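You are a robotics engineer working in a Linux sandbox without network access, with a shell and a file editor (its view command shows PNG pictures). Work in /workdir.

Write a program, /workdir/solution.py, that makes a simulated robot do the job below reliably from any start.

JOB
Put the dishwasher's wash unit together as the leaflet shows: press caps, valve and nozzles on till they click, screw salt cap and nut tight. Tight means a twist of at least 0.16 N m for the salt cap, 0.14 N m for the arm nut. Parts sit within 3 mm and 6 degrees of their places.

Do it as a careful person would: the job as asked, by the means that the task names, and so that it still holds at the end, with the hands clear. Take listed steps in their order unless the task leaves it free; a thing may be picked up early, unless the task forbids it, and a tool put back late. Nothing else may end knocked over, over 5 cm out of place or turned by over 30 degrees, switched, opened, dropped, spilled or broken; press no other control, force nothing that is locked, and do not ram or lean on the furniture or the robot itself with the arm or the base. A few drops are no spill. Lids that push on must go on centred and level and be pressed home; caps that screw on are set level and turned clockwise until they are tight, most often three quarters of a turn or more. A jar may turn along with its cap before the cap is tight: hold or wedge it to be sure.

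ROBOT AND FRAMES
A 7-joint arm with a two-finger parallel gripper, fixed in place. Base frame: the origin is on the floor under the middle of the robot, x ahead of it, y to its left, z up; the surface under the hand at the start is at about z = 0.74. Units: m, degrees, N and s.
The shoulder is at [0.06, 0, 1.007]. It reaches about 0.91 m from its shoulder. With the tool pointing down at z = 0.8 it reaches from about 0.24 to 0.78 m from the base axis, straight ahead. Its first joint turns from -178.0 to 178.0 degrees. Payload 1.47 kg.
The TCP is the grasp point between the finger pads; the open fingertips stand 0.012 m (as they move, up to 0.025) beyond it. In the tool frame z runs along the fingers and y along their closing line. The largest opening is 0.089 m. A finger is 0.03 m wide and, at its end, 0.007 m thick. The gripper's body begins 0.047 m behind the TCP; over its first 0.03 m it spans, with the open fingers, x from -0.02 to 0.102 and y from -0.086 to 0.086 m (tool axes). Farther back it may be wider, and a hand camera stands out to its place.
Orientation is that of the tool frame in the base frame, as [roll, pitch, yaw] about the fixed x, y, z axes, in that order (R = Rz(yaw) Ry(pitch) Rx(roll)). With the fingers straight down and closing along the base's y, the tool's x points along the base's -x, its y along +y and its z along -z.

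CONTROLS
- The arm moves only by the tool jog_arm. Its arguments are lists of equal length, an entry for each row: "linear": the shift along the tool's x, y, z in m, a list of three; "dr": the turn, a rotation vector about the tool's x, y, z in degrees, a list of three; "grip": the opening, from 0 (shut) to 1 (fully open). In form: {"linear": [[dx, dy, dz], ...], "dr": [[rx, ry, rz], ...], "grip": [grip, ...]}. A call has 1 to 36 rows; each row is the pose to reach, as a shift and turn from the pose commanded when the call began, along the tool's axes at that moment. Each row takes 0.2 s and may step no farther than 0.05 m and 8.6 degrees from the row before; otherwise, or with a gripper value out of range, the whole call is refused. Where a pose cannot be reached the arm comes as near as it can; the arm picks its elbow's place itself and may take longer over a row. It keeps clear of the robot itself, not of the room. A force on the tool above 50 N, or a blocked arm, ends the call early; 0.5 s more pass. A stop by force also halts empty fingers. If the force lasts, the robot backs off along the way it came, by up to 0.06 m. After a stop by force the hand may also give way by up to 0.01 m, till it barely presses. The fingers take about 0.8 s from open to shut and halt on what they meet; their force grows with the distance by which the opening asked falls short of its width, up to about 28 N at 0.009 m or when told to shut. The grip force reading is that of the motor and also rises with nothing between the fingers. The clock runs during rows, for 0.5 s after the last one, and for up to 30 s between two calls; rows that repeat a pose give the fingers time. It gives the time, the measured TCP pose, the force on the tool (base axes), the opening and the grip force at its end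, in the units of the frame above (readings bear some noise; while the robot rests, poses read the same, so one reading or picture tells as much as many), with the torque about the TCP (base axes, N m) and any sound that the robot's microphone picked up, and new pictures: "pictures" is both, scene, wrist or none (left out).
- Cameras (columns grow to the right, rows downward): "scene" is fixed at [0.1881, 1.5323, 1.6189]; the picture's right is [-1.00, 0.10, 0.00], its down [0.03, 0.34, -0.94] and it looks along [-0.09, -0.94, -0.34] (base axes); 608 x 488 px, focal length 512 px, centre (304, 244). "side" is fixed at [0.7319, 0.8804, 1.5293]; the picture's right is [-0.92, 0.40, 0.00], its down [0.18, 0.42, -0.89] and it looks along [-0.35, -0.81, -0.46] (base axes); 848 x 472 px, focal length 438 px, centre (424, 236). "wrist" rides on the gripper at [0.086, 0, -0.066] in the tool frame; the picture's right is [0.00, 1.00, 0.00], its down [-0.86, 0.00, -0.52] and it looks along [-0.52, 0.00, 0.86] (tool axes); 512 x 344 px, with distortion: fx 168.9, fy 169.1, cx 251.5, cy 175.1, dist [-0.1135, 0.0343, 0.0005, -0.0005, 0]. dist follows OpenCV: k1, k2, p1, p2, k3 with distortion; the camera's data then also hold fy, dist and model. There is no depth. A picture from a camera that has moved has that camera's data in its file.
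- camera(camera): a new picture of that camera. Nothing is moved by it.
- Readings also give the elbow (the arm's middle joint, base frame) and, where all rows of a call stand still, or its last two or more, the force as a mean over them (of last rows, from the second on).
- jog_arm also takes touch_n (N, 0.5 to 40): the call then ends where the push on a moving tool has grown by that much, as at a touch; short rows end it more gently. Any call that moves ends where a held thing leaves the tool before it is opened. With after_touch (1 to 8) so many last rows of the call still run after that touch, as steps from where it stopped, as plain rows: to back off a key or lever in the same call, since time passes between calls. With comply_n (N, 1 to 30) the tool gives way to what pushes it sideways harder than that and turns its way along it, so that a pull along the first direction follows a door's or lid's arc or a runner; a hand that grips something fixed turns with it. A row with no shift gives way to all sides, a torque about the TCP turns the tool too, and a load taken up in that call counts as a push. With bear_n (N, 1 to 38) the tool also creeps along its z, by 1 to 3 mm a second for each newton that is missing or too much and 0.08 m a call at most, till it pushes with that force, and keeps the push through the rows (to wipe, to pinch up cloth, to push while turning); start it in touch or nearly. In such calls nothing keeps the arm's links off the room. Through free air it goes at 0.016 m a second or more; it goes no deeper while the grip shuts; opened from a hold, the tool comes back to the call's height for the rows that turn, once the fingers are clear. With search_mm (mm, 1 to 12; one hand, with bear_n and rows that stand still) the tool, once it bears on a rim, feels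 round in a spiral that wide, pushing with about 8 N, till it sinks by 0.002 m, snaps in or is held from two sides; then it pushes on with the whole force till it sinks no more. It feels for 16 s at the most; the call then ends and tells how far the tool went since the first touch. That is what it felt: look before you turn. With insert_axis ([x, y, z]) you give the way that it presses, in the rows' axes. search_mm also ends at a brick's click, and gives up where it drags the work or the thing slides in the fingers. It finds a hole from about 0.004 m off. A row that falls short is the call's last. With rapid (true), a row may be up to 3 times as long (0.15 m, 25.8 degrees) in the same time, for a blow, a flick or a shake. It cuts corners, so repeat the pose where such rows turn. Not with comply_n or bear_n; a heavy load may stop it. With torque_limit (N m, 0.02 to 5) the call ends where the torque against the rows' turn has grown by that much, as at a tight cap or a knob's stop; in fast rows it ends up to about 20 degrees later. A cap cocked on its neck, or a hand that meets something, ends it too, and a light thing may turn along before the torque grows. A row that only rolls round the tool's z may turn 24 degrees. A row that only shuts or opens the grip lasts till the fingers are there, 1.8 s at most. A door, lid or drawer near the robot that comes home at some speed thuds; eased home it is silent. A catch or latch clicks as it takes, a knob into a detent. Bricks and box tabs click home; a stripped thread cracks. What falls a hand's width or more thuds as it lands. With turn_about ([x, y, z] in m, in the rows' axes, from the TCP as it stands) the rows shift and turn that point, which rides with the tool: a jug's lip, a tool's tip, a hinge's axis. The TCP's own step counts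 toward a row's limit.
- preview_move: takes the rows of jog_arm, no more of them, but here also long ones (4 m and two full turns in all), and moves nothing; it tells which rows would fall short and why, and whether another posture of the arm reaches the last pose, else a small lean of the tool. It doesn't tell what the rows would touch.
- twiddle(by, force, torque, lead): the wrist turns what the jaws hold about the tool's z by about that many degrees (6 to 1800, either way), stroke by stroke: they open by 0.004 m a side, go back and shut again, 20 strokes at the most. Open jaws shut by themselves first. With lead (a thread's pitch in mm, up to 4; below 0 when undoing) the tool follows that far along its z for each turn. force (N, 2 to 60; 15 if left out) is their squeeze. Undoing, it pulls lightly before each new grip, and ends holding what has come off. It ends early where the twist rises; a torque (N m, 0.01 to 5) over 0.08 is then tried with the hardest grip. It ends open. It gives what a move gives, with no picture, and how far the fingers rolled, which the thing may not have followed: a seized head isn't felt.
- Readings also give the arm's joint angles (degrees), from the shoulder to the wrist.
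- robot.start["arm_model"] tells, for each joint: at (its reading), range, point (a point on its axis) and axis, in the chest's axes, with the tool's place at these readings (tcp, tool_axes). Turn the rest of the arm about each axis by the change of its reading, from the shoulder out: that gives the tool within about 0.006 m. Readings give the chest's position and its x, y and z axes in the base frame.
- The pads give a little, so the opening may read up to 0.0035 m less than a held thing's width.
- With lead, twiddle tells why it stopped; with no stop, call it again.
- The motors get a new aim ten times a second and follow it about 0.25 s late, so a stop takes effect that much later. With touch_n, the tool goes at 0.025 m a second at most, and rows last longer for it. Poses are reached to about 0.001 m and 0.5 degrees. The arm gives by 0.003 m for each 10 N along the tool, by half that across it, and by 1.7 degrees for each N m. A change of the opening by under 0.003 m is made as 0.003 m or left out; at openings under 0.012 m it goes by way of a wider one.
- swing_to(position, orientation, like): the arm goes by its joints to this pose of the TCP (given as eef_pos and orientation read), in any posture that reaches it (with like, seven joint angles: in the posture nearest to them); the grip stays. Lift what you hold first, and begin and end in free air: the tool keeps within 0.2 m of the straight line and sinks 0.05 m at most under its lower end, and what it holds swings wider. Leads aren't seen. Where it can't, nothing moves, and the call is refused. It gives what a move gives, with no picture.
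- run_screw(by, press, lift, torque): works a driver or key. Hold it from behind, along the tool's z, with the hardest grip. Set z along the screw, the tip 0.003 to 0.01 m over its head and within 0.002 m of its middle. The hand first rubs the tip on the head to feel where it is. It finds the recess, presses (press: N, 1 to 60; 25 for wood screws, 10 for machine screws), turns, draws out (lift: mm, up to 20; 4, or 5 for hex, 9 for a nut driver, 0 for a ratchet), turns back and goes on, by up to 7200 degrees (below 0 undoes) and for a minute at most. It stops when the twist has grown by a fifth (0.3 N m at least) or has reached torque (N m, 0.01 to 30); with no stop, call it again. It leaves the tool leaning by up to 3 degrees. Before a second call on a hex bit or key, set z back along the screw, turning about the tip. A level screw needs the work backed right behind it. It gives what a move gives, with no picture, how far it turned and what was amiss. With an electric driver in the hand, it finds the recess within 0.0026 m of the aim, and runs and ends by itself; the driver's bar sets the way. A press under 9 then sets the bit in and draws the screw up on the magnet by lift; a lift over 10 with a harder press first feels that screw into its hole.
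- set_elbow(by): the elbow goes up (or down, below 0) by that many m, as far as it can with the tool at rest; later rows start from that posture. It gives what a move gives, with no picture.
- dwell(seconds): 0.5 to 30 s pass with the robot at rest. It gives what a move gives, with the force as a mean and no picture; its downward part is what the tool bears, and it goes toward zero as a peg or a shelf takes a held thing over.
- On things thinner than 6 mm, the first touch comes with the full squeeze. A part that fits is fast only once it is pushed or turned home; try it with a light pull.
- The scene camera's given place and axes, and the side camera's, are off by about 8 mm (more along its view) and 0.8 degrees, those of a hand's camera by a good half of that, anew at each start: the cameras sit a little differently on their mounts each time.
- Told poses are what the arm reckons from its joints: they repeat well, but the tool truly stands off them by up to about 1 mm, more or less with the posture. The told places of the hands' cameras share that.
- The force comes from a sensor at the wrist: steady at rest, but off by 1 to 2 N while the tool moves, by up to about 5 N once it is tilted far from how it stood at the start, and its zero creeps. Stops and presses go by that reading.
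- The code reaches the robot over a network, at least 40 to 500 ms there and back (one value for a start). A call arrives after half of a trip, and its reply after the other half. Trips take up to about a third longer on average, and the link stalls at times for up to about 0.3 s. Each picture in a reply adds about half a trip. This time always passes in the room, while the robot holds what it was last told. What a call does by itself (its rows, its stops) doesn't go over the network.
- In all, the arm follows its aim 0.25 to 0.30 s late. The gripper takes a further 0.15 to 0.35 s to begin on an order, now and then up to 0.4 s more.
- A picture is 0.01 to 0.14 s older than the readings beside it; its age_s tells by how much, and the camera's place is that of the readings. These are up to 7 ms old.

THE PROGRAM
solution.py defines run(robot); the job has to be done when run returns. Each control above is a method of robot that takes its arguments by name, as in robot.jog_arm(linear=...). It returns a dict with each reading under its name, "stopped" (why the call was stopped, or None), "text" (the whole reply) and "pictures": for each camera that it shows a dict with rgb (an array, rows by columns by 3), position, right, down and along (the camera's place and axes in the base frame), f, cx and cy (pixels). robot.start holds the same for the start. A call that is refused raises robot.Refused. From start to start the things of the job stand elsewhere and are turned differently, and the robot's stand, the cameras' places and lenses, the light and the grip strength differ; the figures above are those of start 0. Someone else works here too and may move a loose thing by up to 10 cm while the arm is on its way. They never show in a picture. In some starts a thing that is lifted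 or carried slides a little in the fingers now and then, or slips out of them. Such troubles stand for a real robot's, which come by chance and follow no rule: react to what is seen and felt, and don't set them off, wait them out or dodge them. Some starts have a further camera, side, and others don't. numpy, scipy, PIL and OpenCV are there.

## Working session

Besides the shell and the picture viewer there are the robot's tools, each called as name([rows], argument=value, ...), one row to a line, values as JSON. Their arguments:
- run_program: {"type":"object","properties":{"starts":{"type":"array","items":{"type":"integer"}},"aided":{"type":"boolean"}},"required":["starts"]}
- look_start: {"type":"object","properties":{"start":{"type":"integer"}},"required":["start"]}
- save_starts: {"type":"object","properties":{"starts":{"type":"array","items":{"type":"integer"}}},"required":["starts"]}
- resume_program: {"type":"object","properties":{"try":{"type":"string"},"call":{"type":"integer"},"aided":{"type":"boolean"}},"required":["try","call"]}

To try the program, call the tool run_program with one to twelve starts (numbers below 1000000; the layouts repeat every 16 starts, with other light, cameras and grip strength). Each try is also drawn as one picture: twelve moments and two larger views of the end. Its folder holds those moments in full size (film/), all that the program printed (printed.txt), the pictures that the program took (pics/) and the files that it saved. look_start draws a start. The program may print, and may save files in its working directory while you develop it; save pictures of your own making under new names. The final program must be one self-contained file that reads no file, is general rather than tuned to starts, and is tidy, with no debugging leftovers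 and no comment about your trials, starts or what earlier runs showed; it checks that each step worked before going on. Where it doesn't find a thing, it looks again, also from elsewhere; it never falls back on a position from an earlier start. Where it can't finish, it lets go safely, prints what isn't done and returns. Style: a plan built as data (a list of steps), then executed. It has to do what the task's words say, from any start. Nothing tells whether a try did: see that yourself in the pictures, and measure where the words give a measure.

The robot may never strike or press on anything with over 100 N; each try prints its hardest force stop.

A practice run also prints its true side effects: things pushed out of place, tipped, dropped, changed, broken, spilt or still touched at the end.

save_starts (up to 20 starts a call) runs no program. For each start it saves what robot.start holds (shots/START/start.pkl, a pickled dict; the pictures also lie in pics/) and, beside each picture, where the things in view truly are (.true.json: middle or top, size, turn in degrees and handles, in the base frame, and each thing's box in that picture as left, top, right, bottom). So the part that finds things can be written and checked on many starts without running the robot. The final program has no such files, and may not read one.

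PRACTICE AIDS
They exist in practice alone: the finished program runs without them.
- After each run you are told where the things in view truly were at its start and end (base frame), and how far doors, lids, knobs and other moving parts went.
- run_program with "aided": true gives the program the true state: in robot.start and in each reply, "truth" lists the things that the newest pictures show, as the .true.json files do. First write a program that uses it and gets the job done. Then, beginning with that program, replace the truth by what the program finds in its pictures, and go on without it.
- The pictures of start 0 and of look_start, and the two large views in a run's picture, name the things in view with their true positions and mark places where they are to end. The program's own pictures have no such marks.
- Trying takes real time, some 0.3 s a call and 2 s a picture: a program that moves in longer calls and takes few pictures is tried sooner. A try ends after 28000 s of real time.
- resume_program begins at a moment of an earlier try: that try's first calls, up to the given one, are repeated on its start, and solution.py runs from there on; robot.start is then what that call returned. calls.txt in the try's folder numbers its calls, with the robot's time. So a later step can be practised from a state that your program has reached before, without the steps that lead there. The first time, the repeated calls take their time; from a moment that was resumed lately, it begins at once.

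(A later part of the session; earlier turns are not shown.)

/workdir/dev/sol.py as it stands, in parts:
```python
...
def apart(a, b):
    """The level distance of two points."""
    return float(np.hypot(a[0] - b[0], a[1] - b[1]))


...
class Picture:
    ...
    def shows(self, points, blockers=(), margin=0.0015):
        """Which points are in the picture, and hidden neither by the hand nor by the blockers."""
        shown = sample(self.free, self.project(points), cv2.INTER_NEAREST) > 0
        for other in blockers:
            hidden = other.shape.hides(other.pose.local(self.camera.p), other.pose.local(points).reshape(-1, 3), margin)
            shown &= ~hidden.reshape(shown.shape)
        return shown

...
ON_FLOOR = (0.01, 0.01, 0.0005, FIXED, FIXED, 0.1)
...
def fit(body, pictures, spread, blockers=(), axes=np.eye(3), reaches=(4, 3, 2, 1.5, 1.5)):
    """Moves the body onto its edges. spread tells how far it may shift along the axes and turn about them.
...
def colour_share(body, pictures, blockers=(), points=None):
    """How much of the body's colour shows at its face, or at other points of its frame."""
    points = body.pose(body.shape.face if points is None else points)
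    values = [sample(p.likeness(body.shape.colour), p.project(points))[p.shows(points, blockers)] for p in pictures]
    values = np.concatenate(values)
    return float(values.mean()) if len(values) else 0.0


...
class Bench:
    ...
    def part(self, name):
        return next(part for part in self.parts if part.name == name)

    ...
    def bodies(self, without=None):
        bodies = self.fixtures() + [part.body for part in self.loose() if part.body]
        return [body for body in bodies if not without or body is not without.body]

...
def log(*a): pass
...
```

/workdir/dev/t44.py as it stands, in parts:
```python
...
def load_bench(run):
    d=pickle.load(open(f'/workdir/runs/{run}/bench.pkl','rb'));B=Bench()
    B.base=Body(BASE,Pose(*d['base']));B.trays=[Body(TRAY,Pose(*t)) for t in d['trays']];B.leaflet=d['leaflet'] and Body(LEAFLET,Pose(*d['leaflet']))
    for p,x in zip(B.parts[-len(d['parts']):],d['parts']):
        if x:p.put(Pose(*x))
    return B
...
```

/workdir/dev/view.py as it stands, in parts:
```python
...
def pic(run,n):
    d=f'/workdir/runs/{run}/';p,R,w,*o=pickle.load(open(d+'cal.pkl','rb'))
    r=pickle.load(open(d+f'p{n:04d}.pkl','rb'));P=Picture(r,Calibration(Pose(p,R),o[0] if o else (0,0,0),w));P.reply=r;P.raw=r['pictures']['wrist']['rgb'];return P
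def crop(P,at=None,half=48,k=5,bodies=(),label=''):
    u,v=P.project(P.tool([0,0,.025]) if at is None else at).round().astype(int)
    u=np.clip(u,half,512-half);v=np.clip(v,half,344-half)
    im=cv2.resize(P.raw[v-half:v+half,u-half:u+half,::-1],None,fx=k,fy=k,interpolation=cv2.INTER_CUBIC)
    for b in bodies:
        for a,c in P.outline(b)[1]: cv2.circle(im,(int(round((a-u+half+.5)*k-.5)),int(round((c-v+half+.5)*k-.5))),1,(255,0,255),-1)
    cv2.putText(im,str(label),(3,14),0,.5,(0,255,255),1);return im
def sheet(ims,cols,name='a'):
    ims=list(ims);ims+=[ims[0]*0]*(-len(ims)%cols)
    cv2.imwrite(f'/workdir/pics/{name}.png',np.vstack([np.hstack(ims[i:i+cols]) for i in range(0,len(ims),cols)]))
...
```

```bash
cd /workdir/dev && cat > t46.py <<'EOF'
from t44 import *
ims=[]
run='016_start48';B=load_bench(run);P=pic(run,144);p=B.part('salt cap')
print(fit(p.body,[P],ON_FLOOR,B.bodies(p))[1:],colour_share(p.body,[P],B.bodies(p)))
ims.append(crop(P,p.top,half=64,k=3,bodies=[p.body],label='48'))
def near(run,lo,hi,at,k=1):
    ns=[n for n in sorted(int(f[-8:-4]) for f in glob.glob(f'/workdir/runs/{run}/p0*.pkl')) if lo<=n<=hi]
    Ps=[(n,pic(run,n)) for n in ns];at=np.array(at)
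    Ps=[(n,P) for n,P in Ps if P.shows(at[None]).all()]
    Ps.sort(key=lambda e:np.linalg.norm(e[1].camera.p-at)+apart(e[1].camera.p,at))
    return [crop(P,at,half=64,k=3,label=f'{run[9:]} {n}') for n,P in Ps[:k]]
def callno(run,line):
    L=open(f'/workdir/runs/{run}/log.txt').read().split('\n')
    return next(int(l.split()[0][1:]) for l in L[line:] if l.startswith('  #'))
if __name__=='__main__':
  for run,a,b,at,k in (('016_start52',274,364,(.522,.202,.758),1),('016_start56',265,303,(.387,.381,.788),1),('016_start58',562,623,(.539,.417,.795),2),('016_start59',471,690,(.503,.501,.80),1),('016_start61',215,256,(.695,.2,.77),1),('016_start62',871,961,(.335,.43,.819),1)):
    ims+=near(run,callno(run,a),callno(run,b),at,k)
  sheet(ims,4)
EOF
python3 t46.py
```

```text
(np.float64(0.9318181818181818), 132) 0.0011203844333067536
```

View /workdir/pics/a.png

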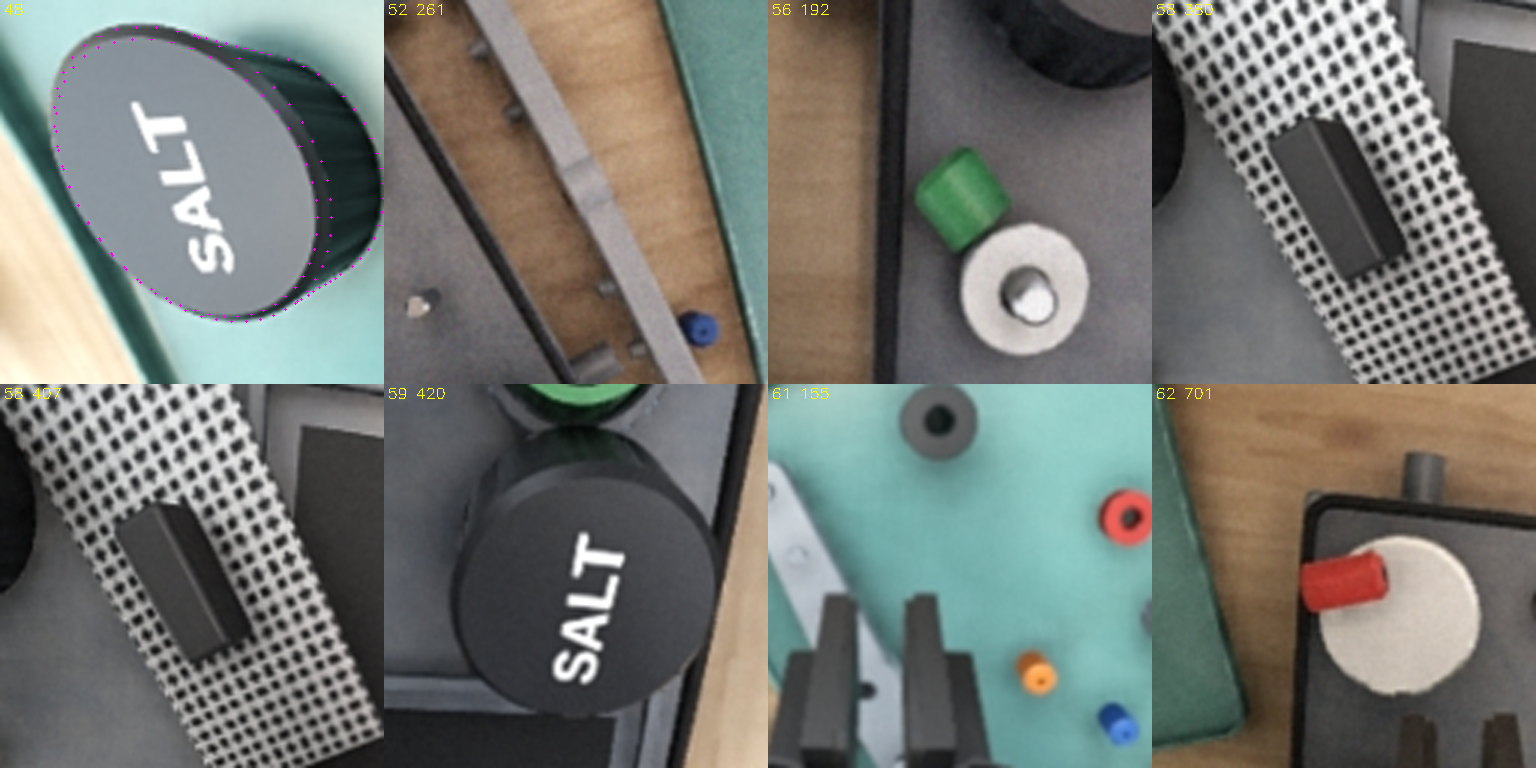

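```bash
cd /workdir && for s in 49 59 61 57 50; do echo == $s; grep -n 'record\|set down\|in hand' runs/016_start$s/log.txt | awk -F: '$1>100' | cut -c1-120 | sed 's/np.float64//g' | { [ $s = 57 ] && tail -4 || { [ $s = 50 ] && tail -9 || sed -n '1,12p'; }; }; done; sed -n 845,900p runs/016_start57/log.txt | cut -c1-200 | grep -v picture
```

```text
== 49
118:   record feed tower [277.12 449.63 795.  ] 0.55 lean 90 {'feed tower': (0.55)}
200:   record feed tower [122.14 251.33 755.  ] 0.58 lean 90 {'feed tower': (0.58)}
240:   record feed tower [334.59 141.04 755.  ] 0.63 lean 90 {'feed tower': (0.63)}
280:   record feed tower [335.28 141.11 755.  ] 0.65 lean 90 {'feed tower': (0.65)}
320:   record feed tower [334.3  141.69 755.  ] 0.66 lean 90 {'feed tower': (0.66)}
360:   record feed tower [335.37 142.07 755.  ] 0.62 lean 90 {'feed tower': (0.62)}
442:   record feed tower [275.39 415.61 795.  ] 0.56 lean 90 {'feed tower': (0.56)}
532:   record feed tower [335.39 141.7  755.  ] 0.65 lean 90 {'feed tower': (0.65)}
572:   record feed tower [334.78 141.42 755.  ] 0.61 lean 90 {'feed tower': (0.61)}
612:   record feed tower [334.04 140.44 755.  ] 0.66 lean 90 {'feed tower': (0.66)}
652:   record feed tower [336.19 143.08 755.  ] 0.64 lean 90 {'feed tower': (0.64)}
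692:   record feed tower [335.72 142.87 755.  ] 0.6 lean 90 {'feed tower': (0.6)}
== 59
162:   record salt strainer [630.21 319.41 760.  ] 0.47 lean 90 {'salt strainer': (0.47)}
184:   in hand [11.8  -0.04 21.57] roll -39 tilt 32
188:   set down [ 0.74 -0.28 -0.07] [-0.3  0.1  1.2] [-27.8, 63.4, 52.1, 80.5, -16.1, 56.0, -89.3]
201:   record salt strainer [662.93 198.9  744.  ] 0.65 lean 0 {'salt strainer': (0.65)}
223:   in hand [-5.4  -0.56  9.01] roll 30 tilt 12
227:   set down [0.66 0.05 0.45] [-0.19  0.02  0.84] [-28.3, 74.4, 47.8, 71.0, 16.8, 67.6, -115.9]
240:   record salt strainer [658.   206.33 760.  ] 0.95 lean 90 {'salt strainer': (0.95)}
262:   in hand [13.52  0.24 20.58] roll -95 tilt 0
266:   set down [0.25 0.21 0.03] [-0.25  0.02  0.31] [7.0, 46.1, 15.6, 82.8, -13.8, 52.8, -77.1]
279:   record salt strainer [668.16 192.19 760.  ] 0.75 lean 90 {'salt strainer': (0.75)}
301:   in hand [-18.47   0.19  23.19] roll -94 tilt 12
305:   set down [0.03 0.14 1.71] [ 0.29 -0.01 -0.23] [-38.2, 91.2, 72.5, 71.6, -16.0, 67.2, -99.0]
== 61
125:   in hand [ 0.02 -0.18 38.7 ] roll 0 tilt 0
156:   record drain rotor [256.93 644.14 744.  ] 0.89 lean 0 {'drain rotor': (0.89)}
169:   in hand [-0.09  0.01 38.5 ] roll -30 tilt 0
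194:   in hand [-10.66   0.09  39.21] roll 0 tilt 32
198:   set down [ 0.45  0.52 -0.32] [-0.2  0.   0.8] [22.7, 38.2, -3.0, 110.2, 22.4, -0.3, -18.8]
210:   in hand [-0.04 -0.24 40.4 ] roll 0 tilt 0
242:   record salt cap [550.05 267.14 766.  ] 0.62 lean 90 {'salt cap': (0.62)}
243:   record blue nozzle [572.55 246.49 740.  ] 0.7 lean 0 {'blue nozzle': (0.7)}
265:   in hand [  4.56 -15.41  20.07] roll 131 tilt 0
269:   set down [0.12 0.27 0.2 ] [0.2 0.1 0.8] [9.7, 50.9, 10.8, 71.6, -9.6, 58.5, -80.3]
306:   record salt cap [247.98 291.34 766.  ] 0.66 lean 90 {'salt cap': (0.66)}
362:   record salt cap [248.14 292.1  766.  ] 0.67 lean 90 {'salt cap': (0.67)}
== 57
753:   in hand [-0.58 -0.25 33.08] roll 62 tilt 5
786:   in hand [ 0.28 -0.51 59.1 ] roll 0 tilt 0
833:   record coarse filter [108.16 562.21 766.3 ] 0.56 lean 90 {'coarse filter': (0.56)}
855:   in hand [-23.26  -0.08  23.35] roll 77 tilt 12
== 50
850:   in hand [-8.75 -0.28 21.92] roll 64 tilt 10
854:   set down [ 0.22 -0.35 -0.92] [0.34 0.03 0.48] [35.6, 50.6, -22.2, 78.8, 8.6, 53.0, 84.5]
868:   record blue nozzle [683.79 185.35 744.  ] 0.67 lean 0 {'blue nozzle': (0.67)}
890:   in hand [-18.79   0.24  21.09] roll -85 tilt 5
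894:   set down [ 0.11 -0.12  2.15] [0.  0.2 0.6] [-60.3, 86.3, 70.2, 102.4, -18.1, 57.3, -98.7]
907:   record blue nozzle [557.   164.79 744.  ] 0.96 lean 0 {'blue nozzle': (0.96)}
920:   in hand [ 0.22 -0.48 29.5 ] roll 0 tilt 0
1145:   in hand [-0.11  0.26 30.1 ] roll 0 tilt 0
1215:   in hand [-0.56 -0.08 29.4 ] roll 30 tilt 0
   examined 90 165 0.56
  #594 t1110 jog_arm 8  p[179.5, 544.9, 832.2] F[0.2, -0.4, 1.1] Tz-0.01 w9.9/0 j3,7 22,-78
   nadir [-0.22 -0.32  0.74] 0.76 0.76
  #596 t1112 jog_arm 6  p[91.6, 570.0, 834.4] F[0.0, -0.1, 1.1] Tz-0.01 w53.2/0 j3,7 20,-58
  #597 t1114 jog_arm 5 {'touch_n': 6} p[91.2, 570.5, 820.8] F[0.3, 0.2, 1.2] Tz-0.02 w53.2/0 j3,7 19,-57
   hover [ 0.87 -0.08  0.52] 0.48
  #599 t1117 jog_arm 10 {'touch_n': 4} p[91.5, 570.3, 784.2] F[0.1, 0.0, 1.5] Tz-0.01 w53.2/0 j3,7 18,-55
  #600 t1119 jog_arm 1  p[91.5, 570.3, 784.3] F[0.1, -0.1, 1.4] Tz-0.01 w44.4/27 j3,7 18,-55
   in hand [-23.26  -0.08  23.35] roll 77 tilt 12
  #602 t1126 jog_arm 29  p[106.0, 591.7, 839.5] F[1.6, 1.8, 2.5] Tz-0.26 w44.4/26 j3,7 -1,134
  #603 t1129 jog_arm 27 {'touch_n': 3} p[106.0, 591.7, 790.9] F[1.9, 1.0, 3.2] Tz-0.21 w44.4/28 j3,7 -1,137 stopped in row 12: the force on the tool changed by as much as was asked; the commanded pose
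  #604 t1130 jog_arm 5  p[106.1, 591.9, 836.1] F[1.5, 1.9, 2.5] Tz-0.27 w44.4/28 j3,7 -1,134
  #605 t1134 jog_arm 15  p[175.6, 456.8, 897.9] F[1.0, 0.2, 1.1] Tz0.04 w44.4/28 j3,7 -9,1
  #607 t1136 jog_arm 7  p[191.2, 605.8, 898.6] F[0.8, 0.1, 1.1] Tz0.03 w44.4/27 j3,7 -9,-4
  #609 t1138 jog_arm 7  p[46.9, 619.5, 899.5] F[1.0, 0.1, 1.1] Tz0.04 w44.4/28 j3,7 -2,-2
  #611 t1141 jog_arm 7  p[34.0, 470.3, 898.5] F[0.8, 0.0, 1.0] Tz0.02 w44.4/28 j3,7 0,0
  #613 t1146 jog_arm 21  p[106.2, 591.9, 839.6] F[1.4, 1.5, 2.4] Tz-0.21 w44.4/28 j3,7 9,136
  #614 t1149 jog_arm 27 {'touch_n': 3} p[105.9, 592.3, 790.9] F[1.5, 1.6, 2.7] Tz-0.24 w44.4/27 j3,7 8,139 stopped in row 12: the force on the tool changed by as much as was asked; the commanded pose 
  #615 t1151 jog_arm 5  p[105.3, 591.7, 836.0] F[2.1, 1.6, 2.3] Tz-0.23 w44.4/28 j3,7 9,136
  #616 t1154 jog_arm 15  p[175.0, 457.4, 898.7] F[0.7, 0.7, 0.9] Tz0.01 w44.4/27 j3,7 1,1
  #618 t1157 jog_arm 7  p[191.5, 605.9, 898.8] F[1.1, 0.3, 0.8] Tz0.04 w44.4/28 j3,7 3,2
  #620 t1159 jog_arm 7  p[46.0, 619.5, 898.6] F[0.9, 0.1, 0.9] Tz0.03 w44.4/28 j3,7 7,3
  #622 t1161 jog_arm 7  p[34.2, 470.1, 898.3] F[1.3, 0.3, 1.0] Tz0.05 w44.4/27 j3,7 10,-2
  #624 t1166 jog_arm 21  p[106.9, 591.8, 840.1] F[1.7, 1.6, 2.2] Tz-0.23 w44.4/27 j3,7 19,137
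  #625 t1169 jog_arm 27 {'touch_n': 3} p[105.9, 592.3, 791.1] F[1.5, 1.5, 2.8] Tz-0.20 w44.4/28 j3,7 18,140 stopped in row 12: the force on the tool changed by as much as was asked; the commanded pose
  #626 t1171 jog_arm 5  p[105.9, 591.4, 835.9] F[2.0, 1.7, 2.3] Tz-0.25 w44.4/27 j3,7 18,137
  #627 t1174 jog_arm 15  p[175.8, 457.3, 898.5] F[1.2, 0.6, 1.2] Tz0.04 w44.4/28 j3,7 12,-3
  #629 t1177 jog_arm 7  p[192.3, 605.9, 897.9] F[0.9, 0.2, 0.9] Tz0.03 w44.4/27 j3,7 12,6
  #631 t1179 jog_arm 7  p[46.2, 619.7, 897.9] F[1.1, 0.4, 1.3] Tz0.04 w44.4/27 j3,7 18,8
  #633 t1181 jog_arm 7  p[35.1, 470.5, 898.8] F[1.0, 0.2, 1.0] Tz0.04 w44.4/28 j3,7 24,-4
   TROUBLE there is no room to put the coarse filter down 
  #635 t1186 jog_arm 21  p[105.4, 591.9, 840.2] F[1.8, 1.5, 2.3] Tz-0.22 w44.4/27 j3,7 31,138
  #636 t1189 jog_arm 27 {'touch_n': 3} p[105.6, 592.0, 791.2] F[1.6, 1.3, 3.4] Tz-0.25 w44.4/27 j3,7 30,141 stopped in row 12: the force on the tool changed by as much as was asked; the commanded pose
  #637 t1191 jog_arm 5  p[105.8, 591.5, 835.6] F[1.6, 2.1, 2.4] Tz-0.30 w44.4/27 j3,7 31,139
  #638 t1195 jog_arm 15  p[175.5, 456.7, 898.1] F[0.9, 0.4, 1.1] Tz0.04 w44.4/27 j3,7 30,-5
  #640 t1197 jog_arm 7  p[191.7, 605.2, 898.7] F[0.9, 0.4, 1.1] Tz0.04 w44.4/28 j3,7 24,10
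  #642 t1199 jog_arm 7  p[46.2, 620.2, 898.8] F[0.9, 0.3, 1.2] Tz0.04 w44.4/27 j3,7 28,13
  #644 t1201 jog_arm 7  p[35.0, 470.2, 899.2] F[0.6, 0.8, 1.3] Tz0.03 w44.4/27 j3,7 37,-7
```

```bash
cd /workdir && ls src dev && wc -l src/* && cat build.sh && cat src/50_looking.py
```

```text
dev:
D.pkl
M.pkl
ba0.py
ba1.py
benches
collect.py
data.py
ed.py
ends.py
exp.py
exp2.py
exp3.py
exp4.py
fitbase.py
heights.py
hov.py
lib0.py
low.py
mkbench.py
mock.py
nadirs.py
noz.py
noz2.py
noz3.py
o1.py
o2.py
poses96.pkl
probes.py
rec.py
rows.pkl
sol.py
survey.py
t1.py
t10.py
t11.py
t12.py
t13.py
t14.py
t15.py
t16.py
t2.py
t20.py
t21.py
t22.py
t23.py
t24.py
t25.py
t26.py
t27.py
t28.py
t3.py
t30.py
t31.py
t32.py
t33.py
t34.py
t35.py
t36.py
t37.py
t38.py
t39.py
t4.py
t40.py
t41.py
t42.py
t43.py
t44.py
t45.py
t46.py
t5.py
t6.py
t7.py
t8.py
t9.py
tr.sh
view.py
vis0.py
x1.py

src:
00_head.py
10_shapes.py
20_vision.py
30_arm.py
40_bench.py
50_looking.py
60_handling.py
70_fitting.py
   113 src/00_head.py
   270 src/10_shapes.py
   442 src/20_vision.py
   209 src/30_arm.py
   185 src/40_bench.py
   281 src/50_looking.py
   293 src/60_handling.py
   413 src/70_fitting.py
  2206 total
#!/bin/bash
# build.sh dev  -> solution.py with recorder;  build.sh -> final (lines marked #dev stripped)
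cd /workdir
(cat src/*.py; echo; echo "def log(*a): pass"; echo "def dev_survey(s): pass") > dev/sol.py
if [ "$1" = dev ]; then cat src/*.py dev/rec.py dev/exp.py $2 > solution.py; else cat src/*.py | grep -v '#dev$' > solution.py; fi


# --------------------------------------------------------------------------------------------------------- looking

FOUND, STILL_THERE = 0.5, 0.3
PLAIN_VIEW = 45
LEAFLET_REST = Pose(np.zeros(3), turn([1, 0, 0], 60))


def in_view(body, picture, blockers):
    return picture.shows(body.pose(body.shape.face), blockers).mean()


class Looker:
    """Moves the hand about and keeps the bench's record in line with the pictures."""

    def __init__(self, robot):
        self.arm = Arm(robot)
        self.bench = Bench()
        self.calibration = Calibration()
        self.held = None
        self.load = None

    def picture(self):
        return Picture(self.arm.shoot(), self.calibration)

    def way_to(self, goal, start=None, opening=None):
        hand = hand_shape(self.arm.opening, opening or self.arm.opening)
        return self.bench.room(self.held).route(start or self.arm.aim, goal, hand, self.load)

    def view_from(self, eye, tilt=0, facing=None):
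        """Takes a picture with the camera at about this place."""
        room, hand = self.bench.room(self.held), hand_shape(self.arm.opening)
        outward = azimuth(eye)
        liked = 0 if facing is None else wrap(facing - outward)
        options = []
        for roll in {liked, *range(-120, 121, 40)}:
            for lean in range(tilt, 46, 8):
                for rise in (0, 0.02, 0.05, 0.1):
                    axes = tool_axes(outward + roll, lean)
                    wished = Pose(eye + rise * UP - axes @ CAMERA, axes)
                    pose = drawn_in(wished).moved(-0.001 * level(outward))
                    pose = pose.moved(max(0.23 - apart(pose.p, SHOULDER), 0) * level(azimuth(pose.p)))
                    cost = abs(roll - liked) / 40 + (lean - tilt) / 8 + 100 * rise + 200 * apart(pose.p, wished.p)
                    if within_reach(pose):
                        options.append((cost, pose))
        pose = best_of(options, lambda pose: room.clearance(pose, hand, self.load), enough=0.02, least=0.012)
        if pose is None:
            raise Trouble("there is no room for a look")
        self.arm.move(self.way_to(pose), exact=False)
        return self.picture()

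    def view_afar(self, bearing):
        return self.view_from(at_height(SHOULDER + 0.55 * level(bearing), 1.13), tilt=25)

    def view_around(self, middle, skew=0):
        """Four pictures that cover a tray's worth of the table."""
        axes = turn(UP, azimuth(middle) + skew)
        return [self.view_from(at_height(middle + axes @ (out, side, 0), 0.99), tilt=20)
                for out, side in ((-0.07, -0.08), (0.08, -0.08), (0.08, 0.08), (-0.07, 0.08))]

    def find_base(self):
        """Looks to both sides of the hand till the base shows."""
        first, pictures = azimuth(self.arm.pose.p), []
        for swings in ((0,), (30,), (-30,), (60,), (-60,), (15, -15), (90, 45), (-45, -90)):
            pictures += [self.view_afar(np.clip(first + swing, -150, 150)) for swing in swings]
            base, match = search_base(pictures, SHOULDER + 0.3 * level(first), 0.7)
            log('   find base', round(match, 2))  #dev
            if match > 0.8:
                return base
        raise Trouble("the base was not found")

    def survey(self, step):
        """Finds the base, calibrates the camera on it, and finds the leaflet, the trays and the parts."""
        self.arm.retreat()
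        bench = self.bench = Bench()
        bench.base = self.find_base()
        middle = bench.base.pose.p
        side = 1 if azimuth(self.arm.pose.p) < azimuth(middle) else -1
        far = [self.view_afar(azimuth(middle) + side * swing) for swing in (-40, -20, 0, 20, 40)]
        self.calibrate(far)
        leaflets = search(LEAFLET, far, middle, 0.6, [bench.base], rest=LEAFLET_REST, floor=TABLE_Z, cell=0.004)
        bench.leaflet = leaflets[0][1] if leaflets and leaflets[0][0] > STILL_THERE else None
        near = [self.view_from(at_height(middle + CAMERA[0] * level(facing), 0.985), facing=facing)
                for facing in azimuth(middle) + np.array([-135, -45, 45, 135])]
        if self.calibrate(far + near) < 0.8:
            raise Trouble("the camera could not be calibrated on the base")
        for score, tray in search(TRAY, far + near, middle, 0.7, bench.fixtures(), floor=TABLE_Z, cell=0.004):
            if score > 0.4 and all(apart(tray.pose.p, other.pose.p) > 0.24 for other in bench.trays):
                bench.trays.append(tray)
        if not bench.trays:
            raise Trouble("no tray was found")
        found = []
        for tray in bench.trays:
            pictures = self.view_around(tray.pose.p)
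            tray.pose = fit(tray, pictures, ON_FLOOR, [bench.base])[0].pose
            found += self.sightings(pictures + near, tray.pose.p)
        self.record(found, FOUND)
        for part in bench.parts:
            self.find(part)
        dev_survey(self)  #dev

    def calibrate(self, pictures):
        """Calibrates the camera on the base; returns the match."""
        self.bench.base.pose, self.calibration, match = calibrate(self.bench.base, pictures, self.calibration.mount)
        log('   calibrated', round(match, 2))  #dev
        return match

    def sightings(self, pictures, middle, floor=TABLE_Z + 0.002):
        """Where the missing parts may stand, or lie if they have been lost: (score, name, body)."""
        missing = [part.name for part in self.bench.parts if not part.body]
        lost = [part.name for part in self.bench.parts if not part.body and part.doubtful]
        return [(score, name, body) for name in dict.fromkeys(missing)
                for shape, rest in KINDS[name].rests[:1 + (name in lost)]
                for score, body in search(shape, pictures, middle, 0.26, self.bench.fixtures(), rest, floor,
                                          count=3 + missing.count(name))]

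    def record(self, sightings, least):
        """Shares out among the missing parts the places that are free and stand on a floor, as suits them all best."""
        bench, places = self.bench, []
        known = [body for body in bench.bodies(self.held) if body not in bench.trays]
        for score, name, body in sorted(sightings, key=lambda entry: -entry[0]):
            middle = body.skin.mean(0)
            drop = body.lowest - bench.floor_at(middle)
            score *= 0.55 if any(apart(middle, decoy) < 0.015 for decoy in bench.decoys) else 1
            if score > least and abs(drop) < 0.012:
                body.pose = body.pose.moved(-drop * UP)
                if not any(map(body.overlaps, known)):
                    rivals = next((rivals for first, rivals in places if body.overlaps(first)), None)
                    if rivals:
                        rivals.setdefault(name, (score - 0.9 * least, body))
                    else:
                        places.append((body, {name: (score - 0.9 * least, body)}))
        missing = [part for part in bench.parts if not part.body]
        worth = [[rivals.get(part.name, [0])[0] for _, rivals in places] for part in missing]
        for row, column in zip(*linear_sum_assignment(np.reshape(worth, (len(missing), len(places))), maximize=True)):
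            if worth[row][column]:
                missing[row].put(places[column][1][missing[row].name][1].pose)
                log('   record', missing[row].name, missing[row].body.pose.p * 1e3, round(worth[row][column] + 0.9 * least, 2), 'lean', round(missing[row].body.pose.lean), {k: round(v[0] + 0.9 * least, 2) for k, v in places[column][1].items()})  #dev

    def look_again(self, middle, least=FOUND, skew=0):
        """Looks at the table round this point: follows what was nudged, strikes what has gone, finds missing parts."""
        bench, pictures = self.bench, self.view_around(middle, skew)
        for tray in bench.trays:
            if apart(tray.pose.p, middle) < 0.22:
                self.track_tray(tray, pictures)
        for part in bench.loose():
            if part.body and part is not self.held and apart(part.body.pose.p, middle) < 0.22:
                body, score = refit(part.body, pictures, bench.bodies(part))
                if score < STILL_THERE:
                    log('   struck', part.name)  #dev
                    part.strike()
                elif score > FOUND and apart(body.pose.p, part.body.pose.p) > 0.003:
                    log('   nudged', part.name, (body.pose.p - part.body.pose.p) * 1e3, round(score, 2))  #dev
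                    part.put(body.pose)
        self.record(self.sightings(pictures, middle), least)
        if apart(middle, bench.base.pose.p) < 0.25:
            self.record(self.sightings(pictures, bench.base.pose.p, TABLE_Z + DECK * MM), least)

    def find(self, part):
        """Makes sure that the part is in the record, looking first where it was last seen."""
        places = [part.last_seen, *(tray.pose.p for tray in self.bench.trays), self.bench.base.pose.p]
        for least, skew in ((FOUND, 0), (0.35, 45)):
            for middle in places:
                if not part.body and middle is not None:
                    self.look_again(middle, least, skew)
        if not part.body:
            raise Trouble(f"the {part.name} was not found")

    def examine(self, part):
        """Looks at a round part that has been lost from close by, to see whether it has fallen over, and which way."""
        blockers, floor = self.bench.bodies(part), part.body.lowest
        pictures = [self.view_from(part.top + 0.11 * UP)]
        body, match = posture(part.kind, pictures, at_height(part.middle, floor), blockers)
        log('   examined', round(body.pose.lean), round(heading(body.pose.R[:, 2])), round(match, 2))  #dev
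        if body.pose.lean > 45 or match < 0.7:
            sides = heading(body.pose.R[:, 2]) + np.arange(0, 360, 90)
            pictures += [self.view_from(part.top + 0.09 * UP + 0.07 * level(side), facing=side) for side in sides]
            body, match = posture(part.kind, pictures, at_height(part.middle, floor), blockers)
            log('   examined', round(body.pose.lean), round(heading(body.pose.R[:, 2])), round(match, 2))  #dev
        part.put(body.pose.moved((floor - body.lowest) * UP))
        part.doubtful = False

    def look_at(self, part, facing):
        """Measures the part's place from straight above; tells whether it and its neighbours stand as recorded."""
        bench, place = self.bench, part.body.pose.p
        ahead = 0.02 * bool(part.kind.shape.period) * level(facing)
        picture = self.view_from(part.top + ahead + 0.11 * UP, facing=facing)
        body, match = locate(part.body, picture, bench.bodies(part))
        score = match * colour_share(body, [picture], bench.bodies(part)) ** 0.5
        log('   nadir', (body.pose.p - place) * 1e3, round(match, 2), round(score, 2))  #dev
        part.put(Pose(at_height(body.pose.p, place[2]), body.pose.R))
        gone = [part] * bool(score < STILL_THERE)
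        for other in bench.loose():
            if other is not part and other.body and apart(other.body.pose.p, place) < 0.15:
                blockers = bench.bodies(other)
                if in_view(other.body, picture, blockers) > 0.9:
                    score = judge(other.body, [picture], ON_FLOOR, blockers)[1]
                    if score < 0.35: log('   neighbour', other.name, round(score, 2))  #dev
                    gone += [other] * bool(score < 0.08)
        for other in gone:
            other.strike()
        if gone:
            self.look_again(place)
        return not gone

    def track_tray(self, tray, pictures):
        """Corrects the tray's pose from pictures taken over it."""
        blockers = [self.bench.base]
        found = [judge(tray, pictures, ON_FLOOR, blockers)[::-1]]
        if found[0][0] < FOUND:
            found += search(TRAY, pictures, tray.pose.p, 0.35, blockers, floor=TABLE_Z, cell=0.004)
        score, seen = max(found, key=lambda entry: entry[0])
        if score > FOUND and 0.0015 < apart(seen.pose.p, tray.pose.p) < 0.12:
            log('   tray moved', (seen.pose.p - tray.pose.p) * 1e3, round(score, 2))  #dev
            tray.pose = standing(at_height(seen.pose.p, tray.pose.p[2]), seen.pose.yaw)

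    def track_base(self, picture):
        """Corrects the poses of the base and the spray arm from a picture taken over them; tells whether it could."""
        bench = self.bench
        load = [Body(self.load.shape, picture.tool @ self.load.pose)] if self.load else []
        others = [part.body for part in bench.parts
                  if part.body and part is not self.held and bench.on_base(part.body.pose.p)]
        base, match, count = sight(bench.base, picture, load + others)
        log('   base', (base.pose.p - bench.base.pose.p) * 1e3, round(wrap(base.pose.yaw - bench.base.pose.yaw), 2), round(match, 2), count)  #dev
        if match < 0.7 or count < 30:
            return False
        bench.move_base(base.pose)
        return not bench.part("spray arm").step or self.track_spray_arm(picture, load)

    def track_spray_arm(self, picture, load):
        """Finds how the spray arm, which spins freely, is turned, if enough of it shows; its nozzles go along."""
        bench = self.bench
        spray, nozzles = bench.part("spray arm"), [part for part in bench.fitted() if part.step.on]
        drums = tuple(drum(8, 14, 30, part.step.at[0]) for part in nozzles)
        shape = replace(SPRAY_ARM, drums=SPRAY_ARM.drums + drums, outlined=drums)
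        blockers = load + [part.body for part in bench.fitted() if part.name == "arm nut"]
        hub, last = bench.seat(spray.step).p, spray.body.pose.yaw

        def turned(yaw):
            poses = [standing(hub, yaw + change) for change in np.arange(-3, 3, 0.2)]
            body = likeliest(Body(shape, standing(hub, yaw)), picture, poses, blockers)
            return fit(body, [picture], ON_SPINDLE, blockers, body.pose.R, (2, 1.5, 1.5))

        body, match, count = turned(last)
        if match < 0.65 and count >= PLAIN_VIEW:
            others = [turned(last + change) for change in range(6, 175, 6)]
            rival = max(others, key=lambda entry: entry[1] * (entry[2] >= PLAIN_VIEW))
            if rival[1] > match + 0.15:
                body, match, count = rival
        log('   arm', body.pose.R.T @ (body.pose.p - hub) * 1e3, 'yaw', round(wrap(body.pose.yaw - bench.base.pose.yaw), 2), 'lean', round(body.pose.lean, 1), round(match, 2), count)  #dev
        if match > 0.35 and count >= PLAIN_VIEW:
            spray.put(standing(at_height(body.pose.p, hub[2]), last + wrap(body.pose.yaw - last, 180)))
            for part in nozzles:
                part.put(bench.seat(part.step))
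        return match > 0.35

    def look_over_base(self):
        """Brings the base's pose up to date from high above it, wherever it has gone; returns the pictures."""
        bench = self.bench
        pictures = self.view_around(bench.base.pose.p)
        if not sum(map(self.track_base, pictures)):
            pose = search_base(pictures, bench.base.pose.p, 0.35)[0].pose
            if apart(pose.p, bench.base.pose.p) < 0.15:
                bench.move_base(standing(pose.p, bench.base.pose.yaw + wrap(pose.yaw - bench.base.pose.yaw, 180)))
            if not sum(map(self.track_base, pictures)):
                raise Trouble("the base was not found")
        return pictures

    def check(self, part):
        """Makes sure that the part shows in its place: from where the hand is, or else from two other sides."""
        for look in range(3):
            facing = azimuth(part.top) + 140 * look - 210
            picture = self.view_from(part.top + 0.12 * UP, facing=facing) if look else self.picture()
            self.track_base(picture)
            body, score = judge(part.body, [picture], IN_PLACE, self.bench.bodies(part))
            log('   check', (body.pose.p - part.body.pose.p) * 1e3, round(wrap(body.pose.yaw - part.body.pose.yaw), 1), round(score, 2))  #dev
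            if score > STILL_THERE:
                return
        part.strike()
        raise Trouble(f"the {part.name} does not show in its place")
```

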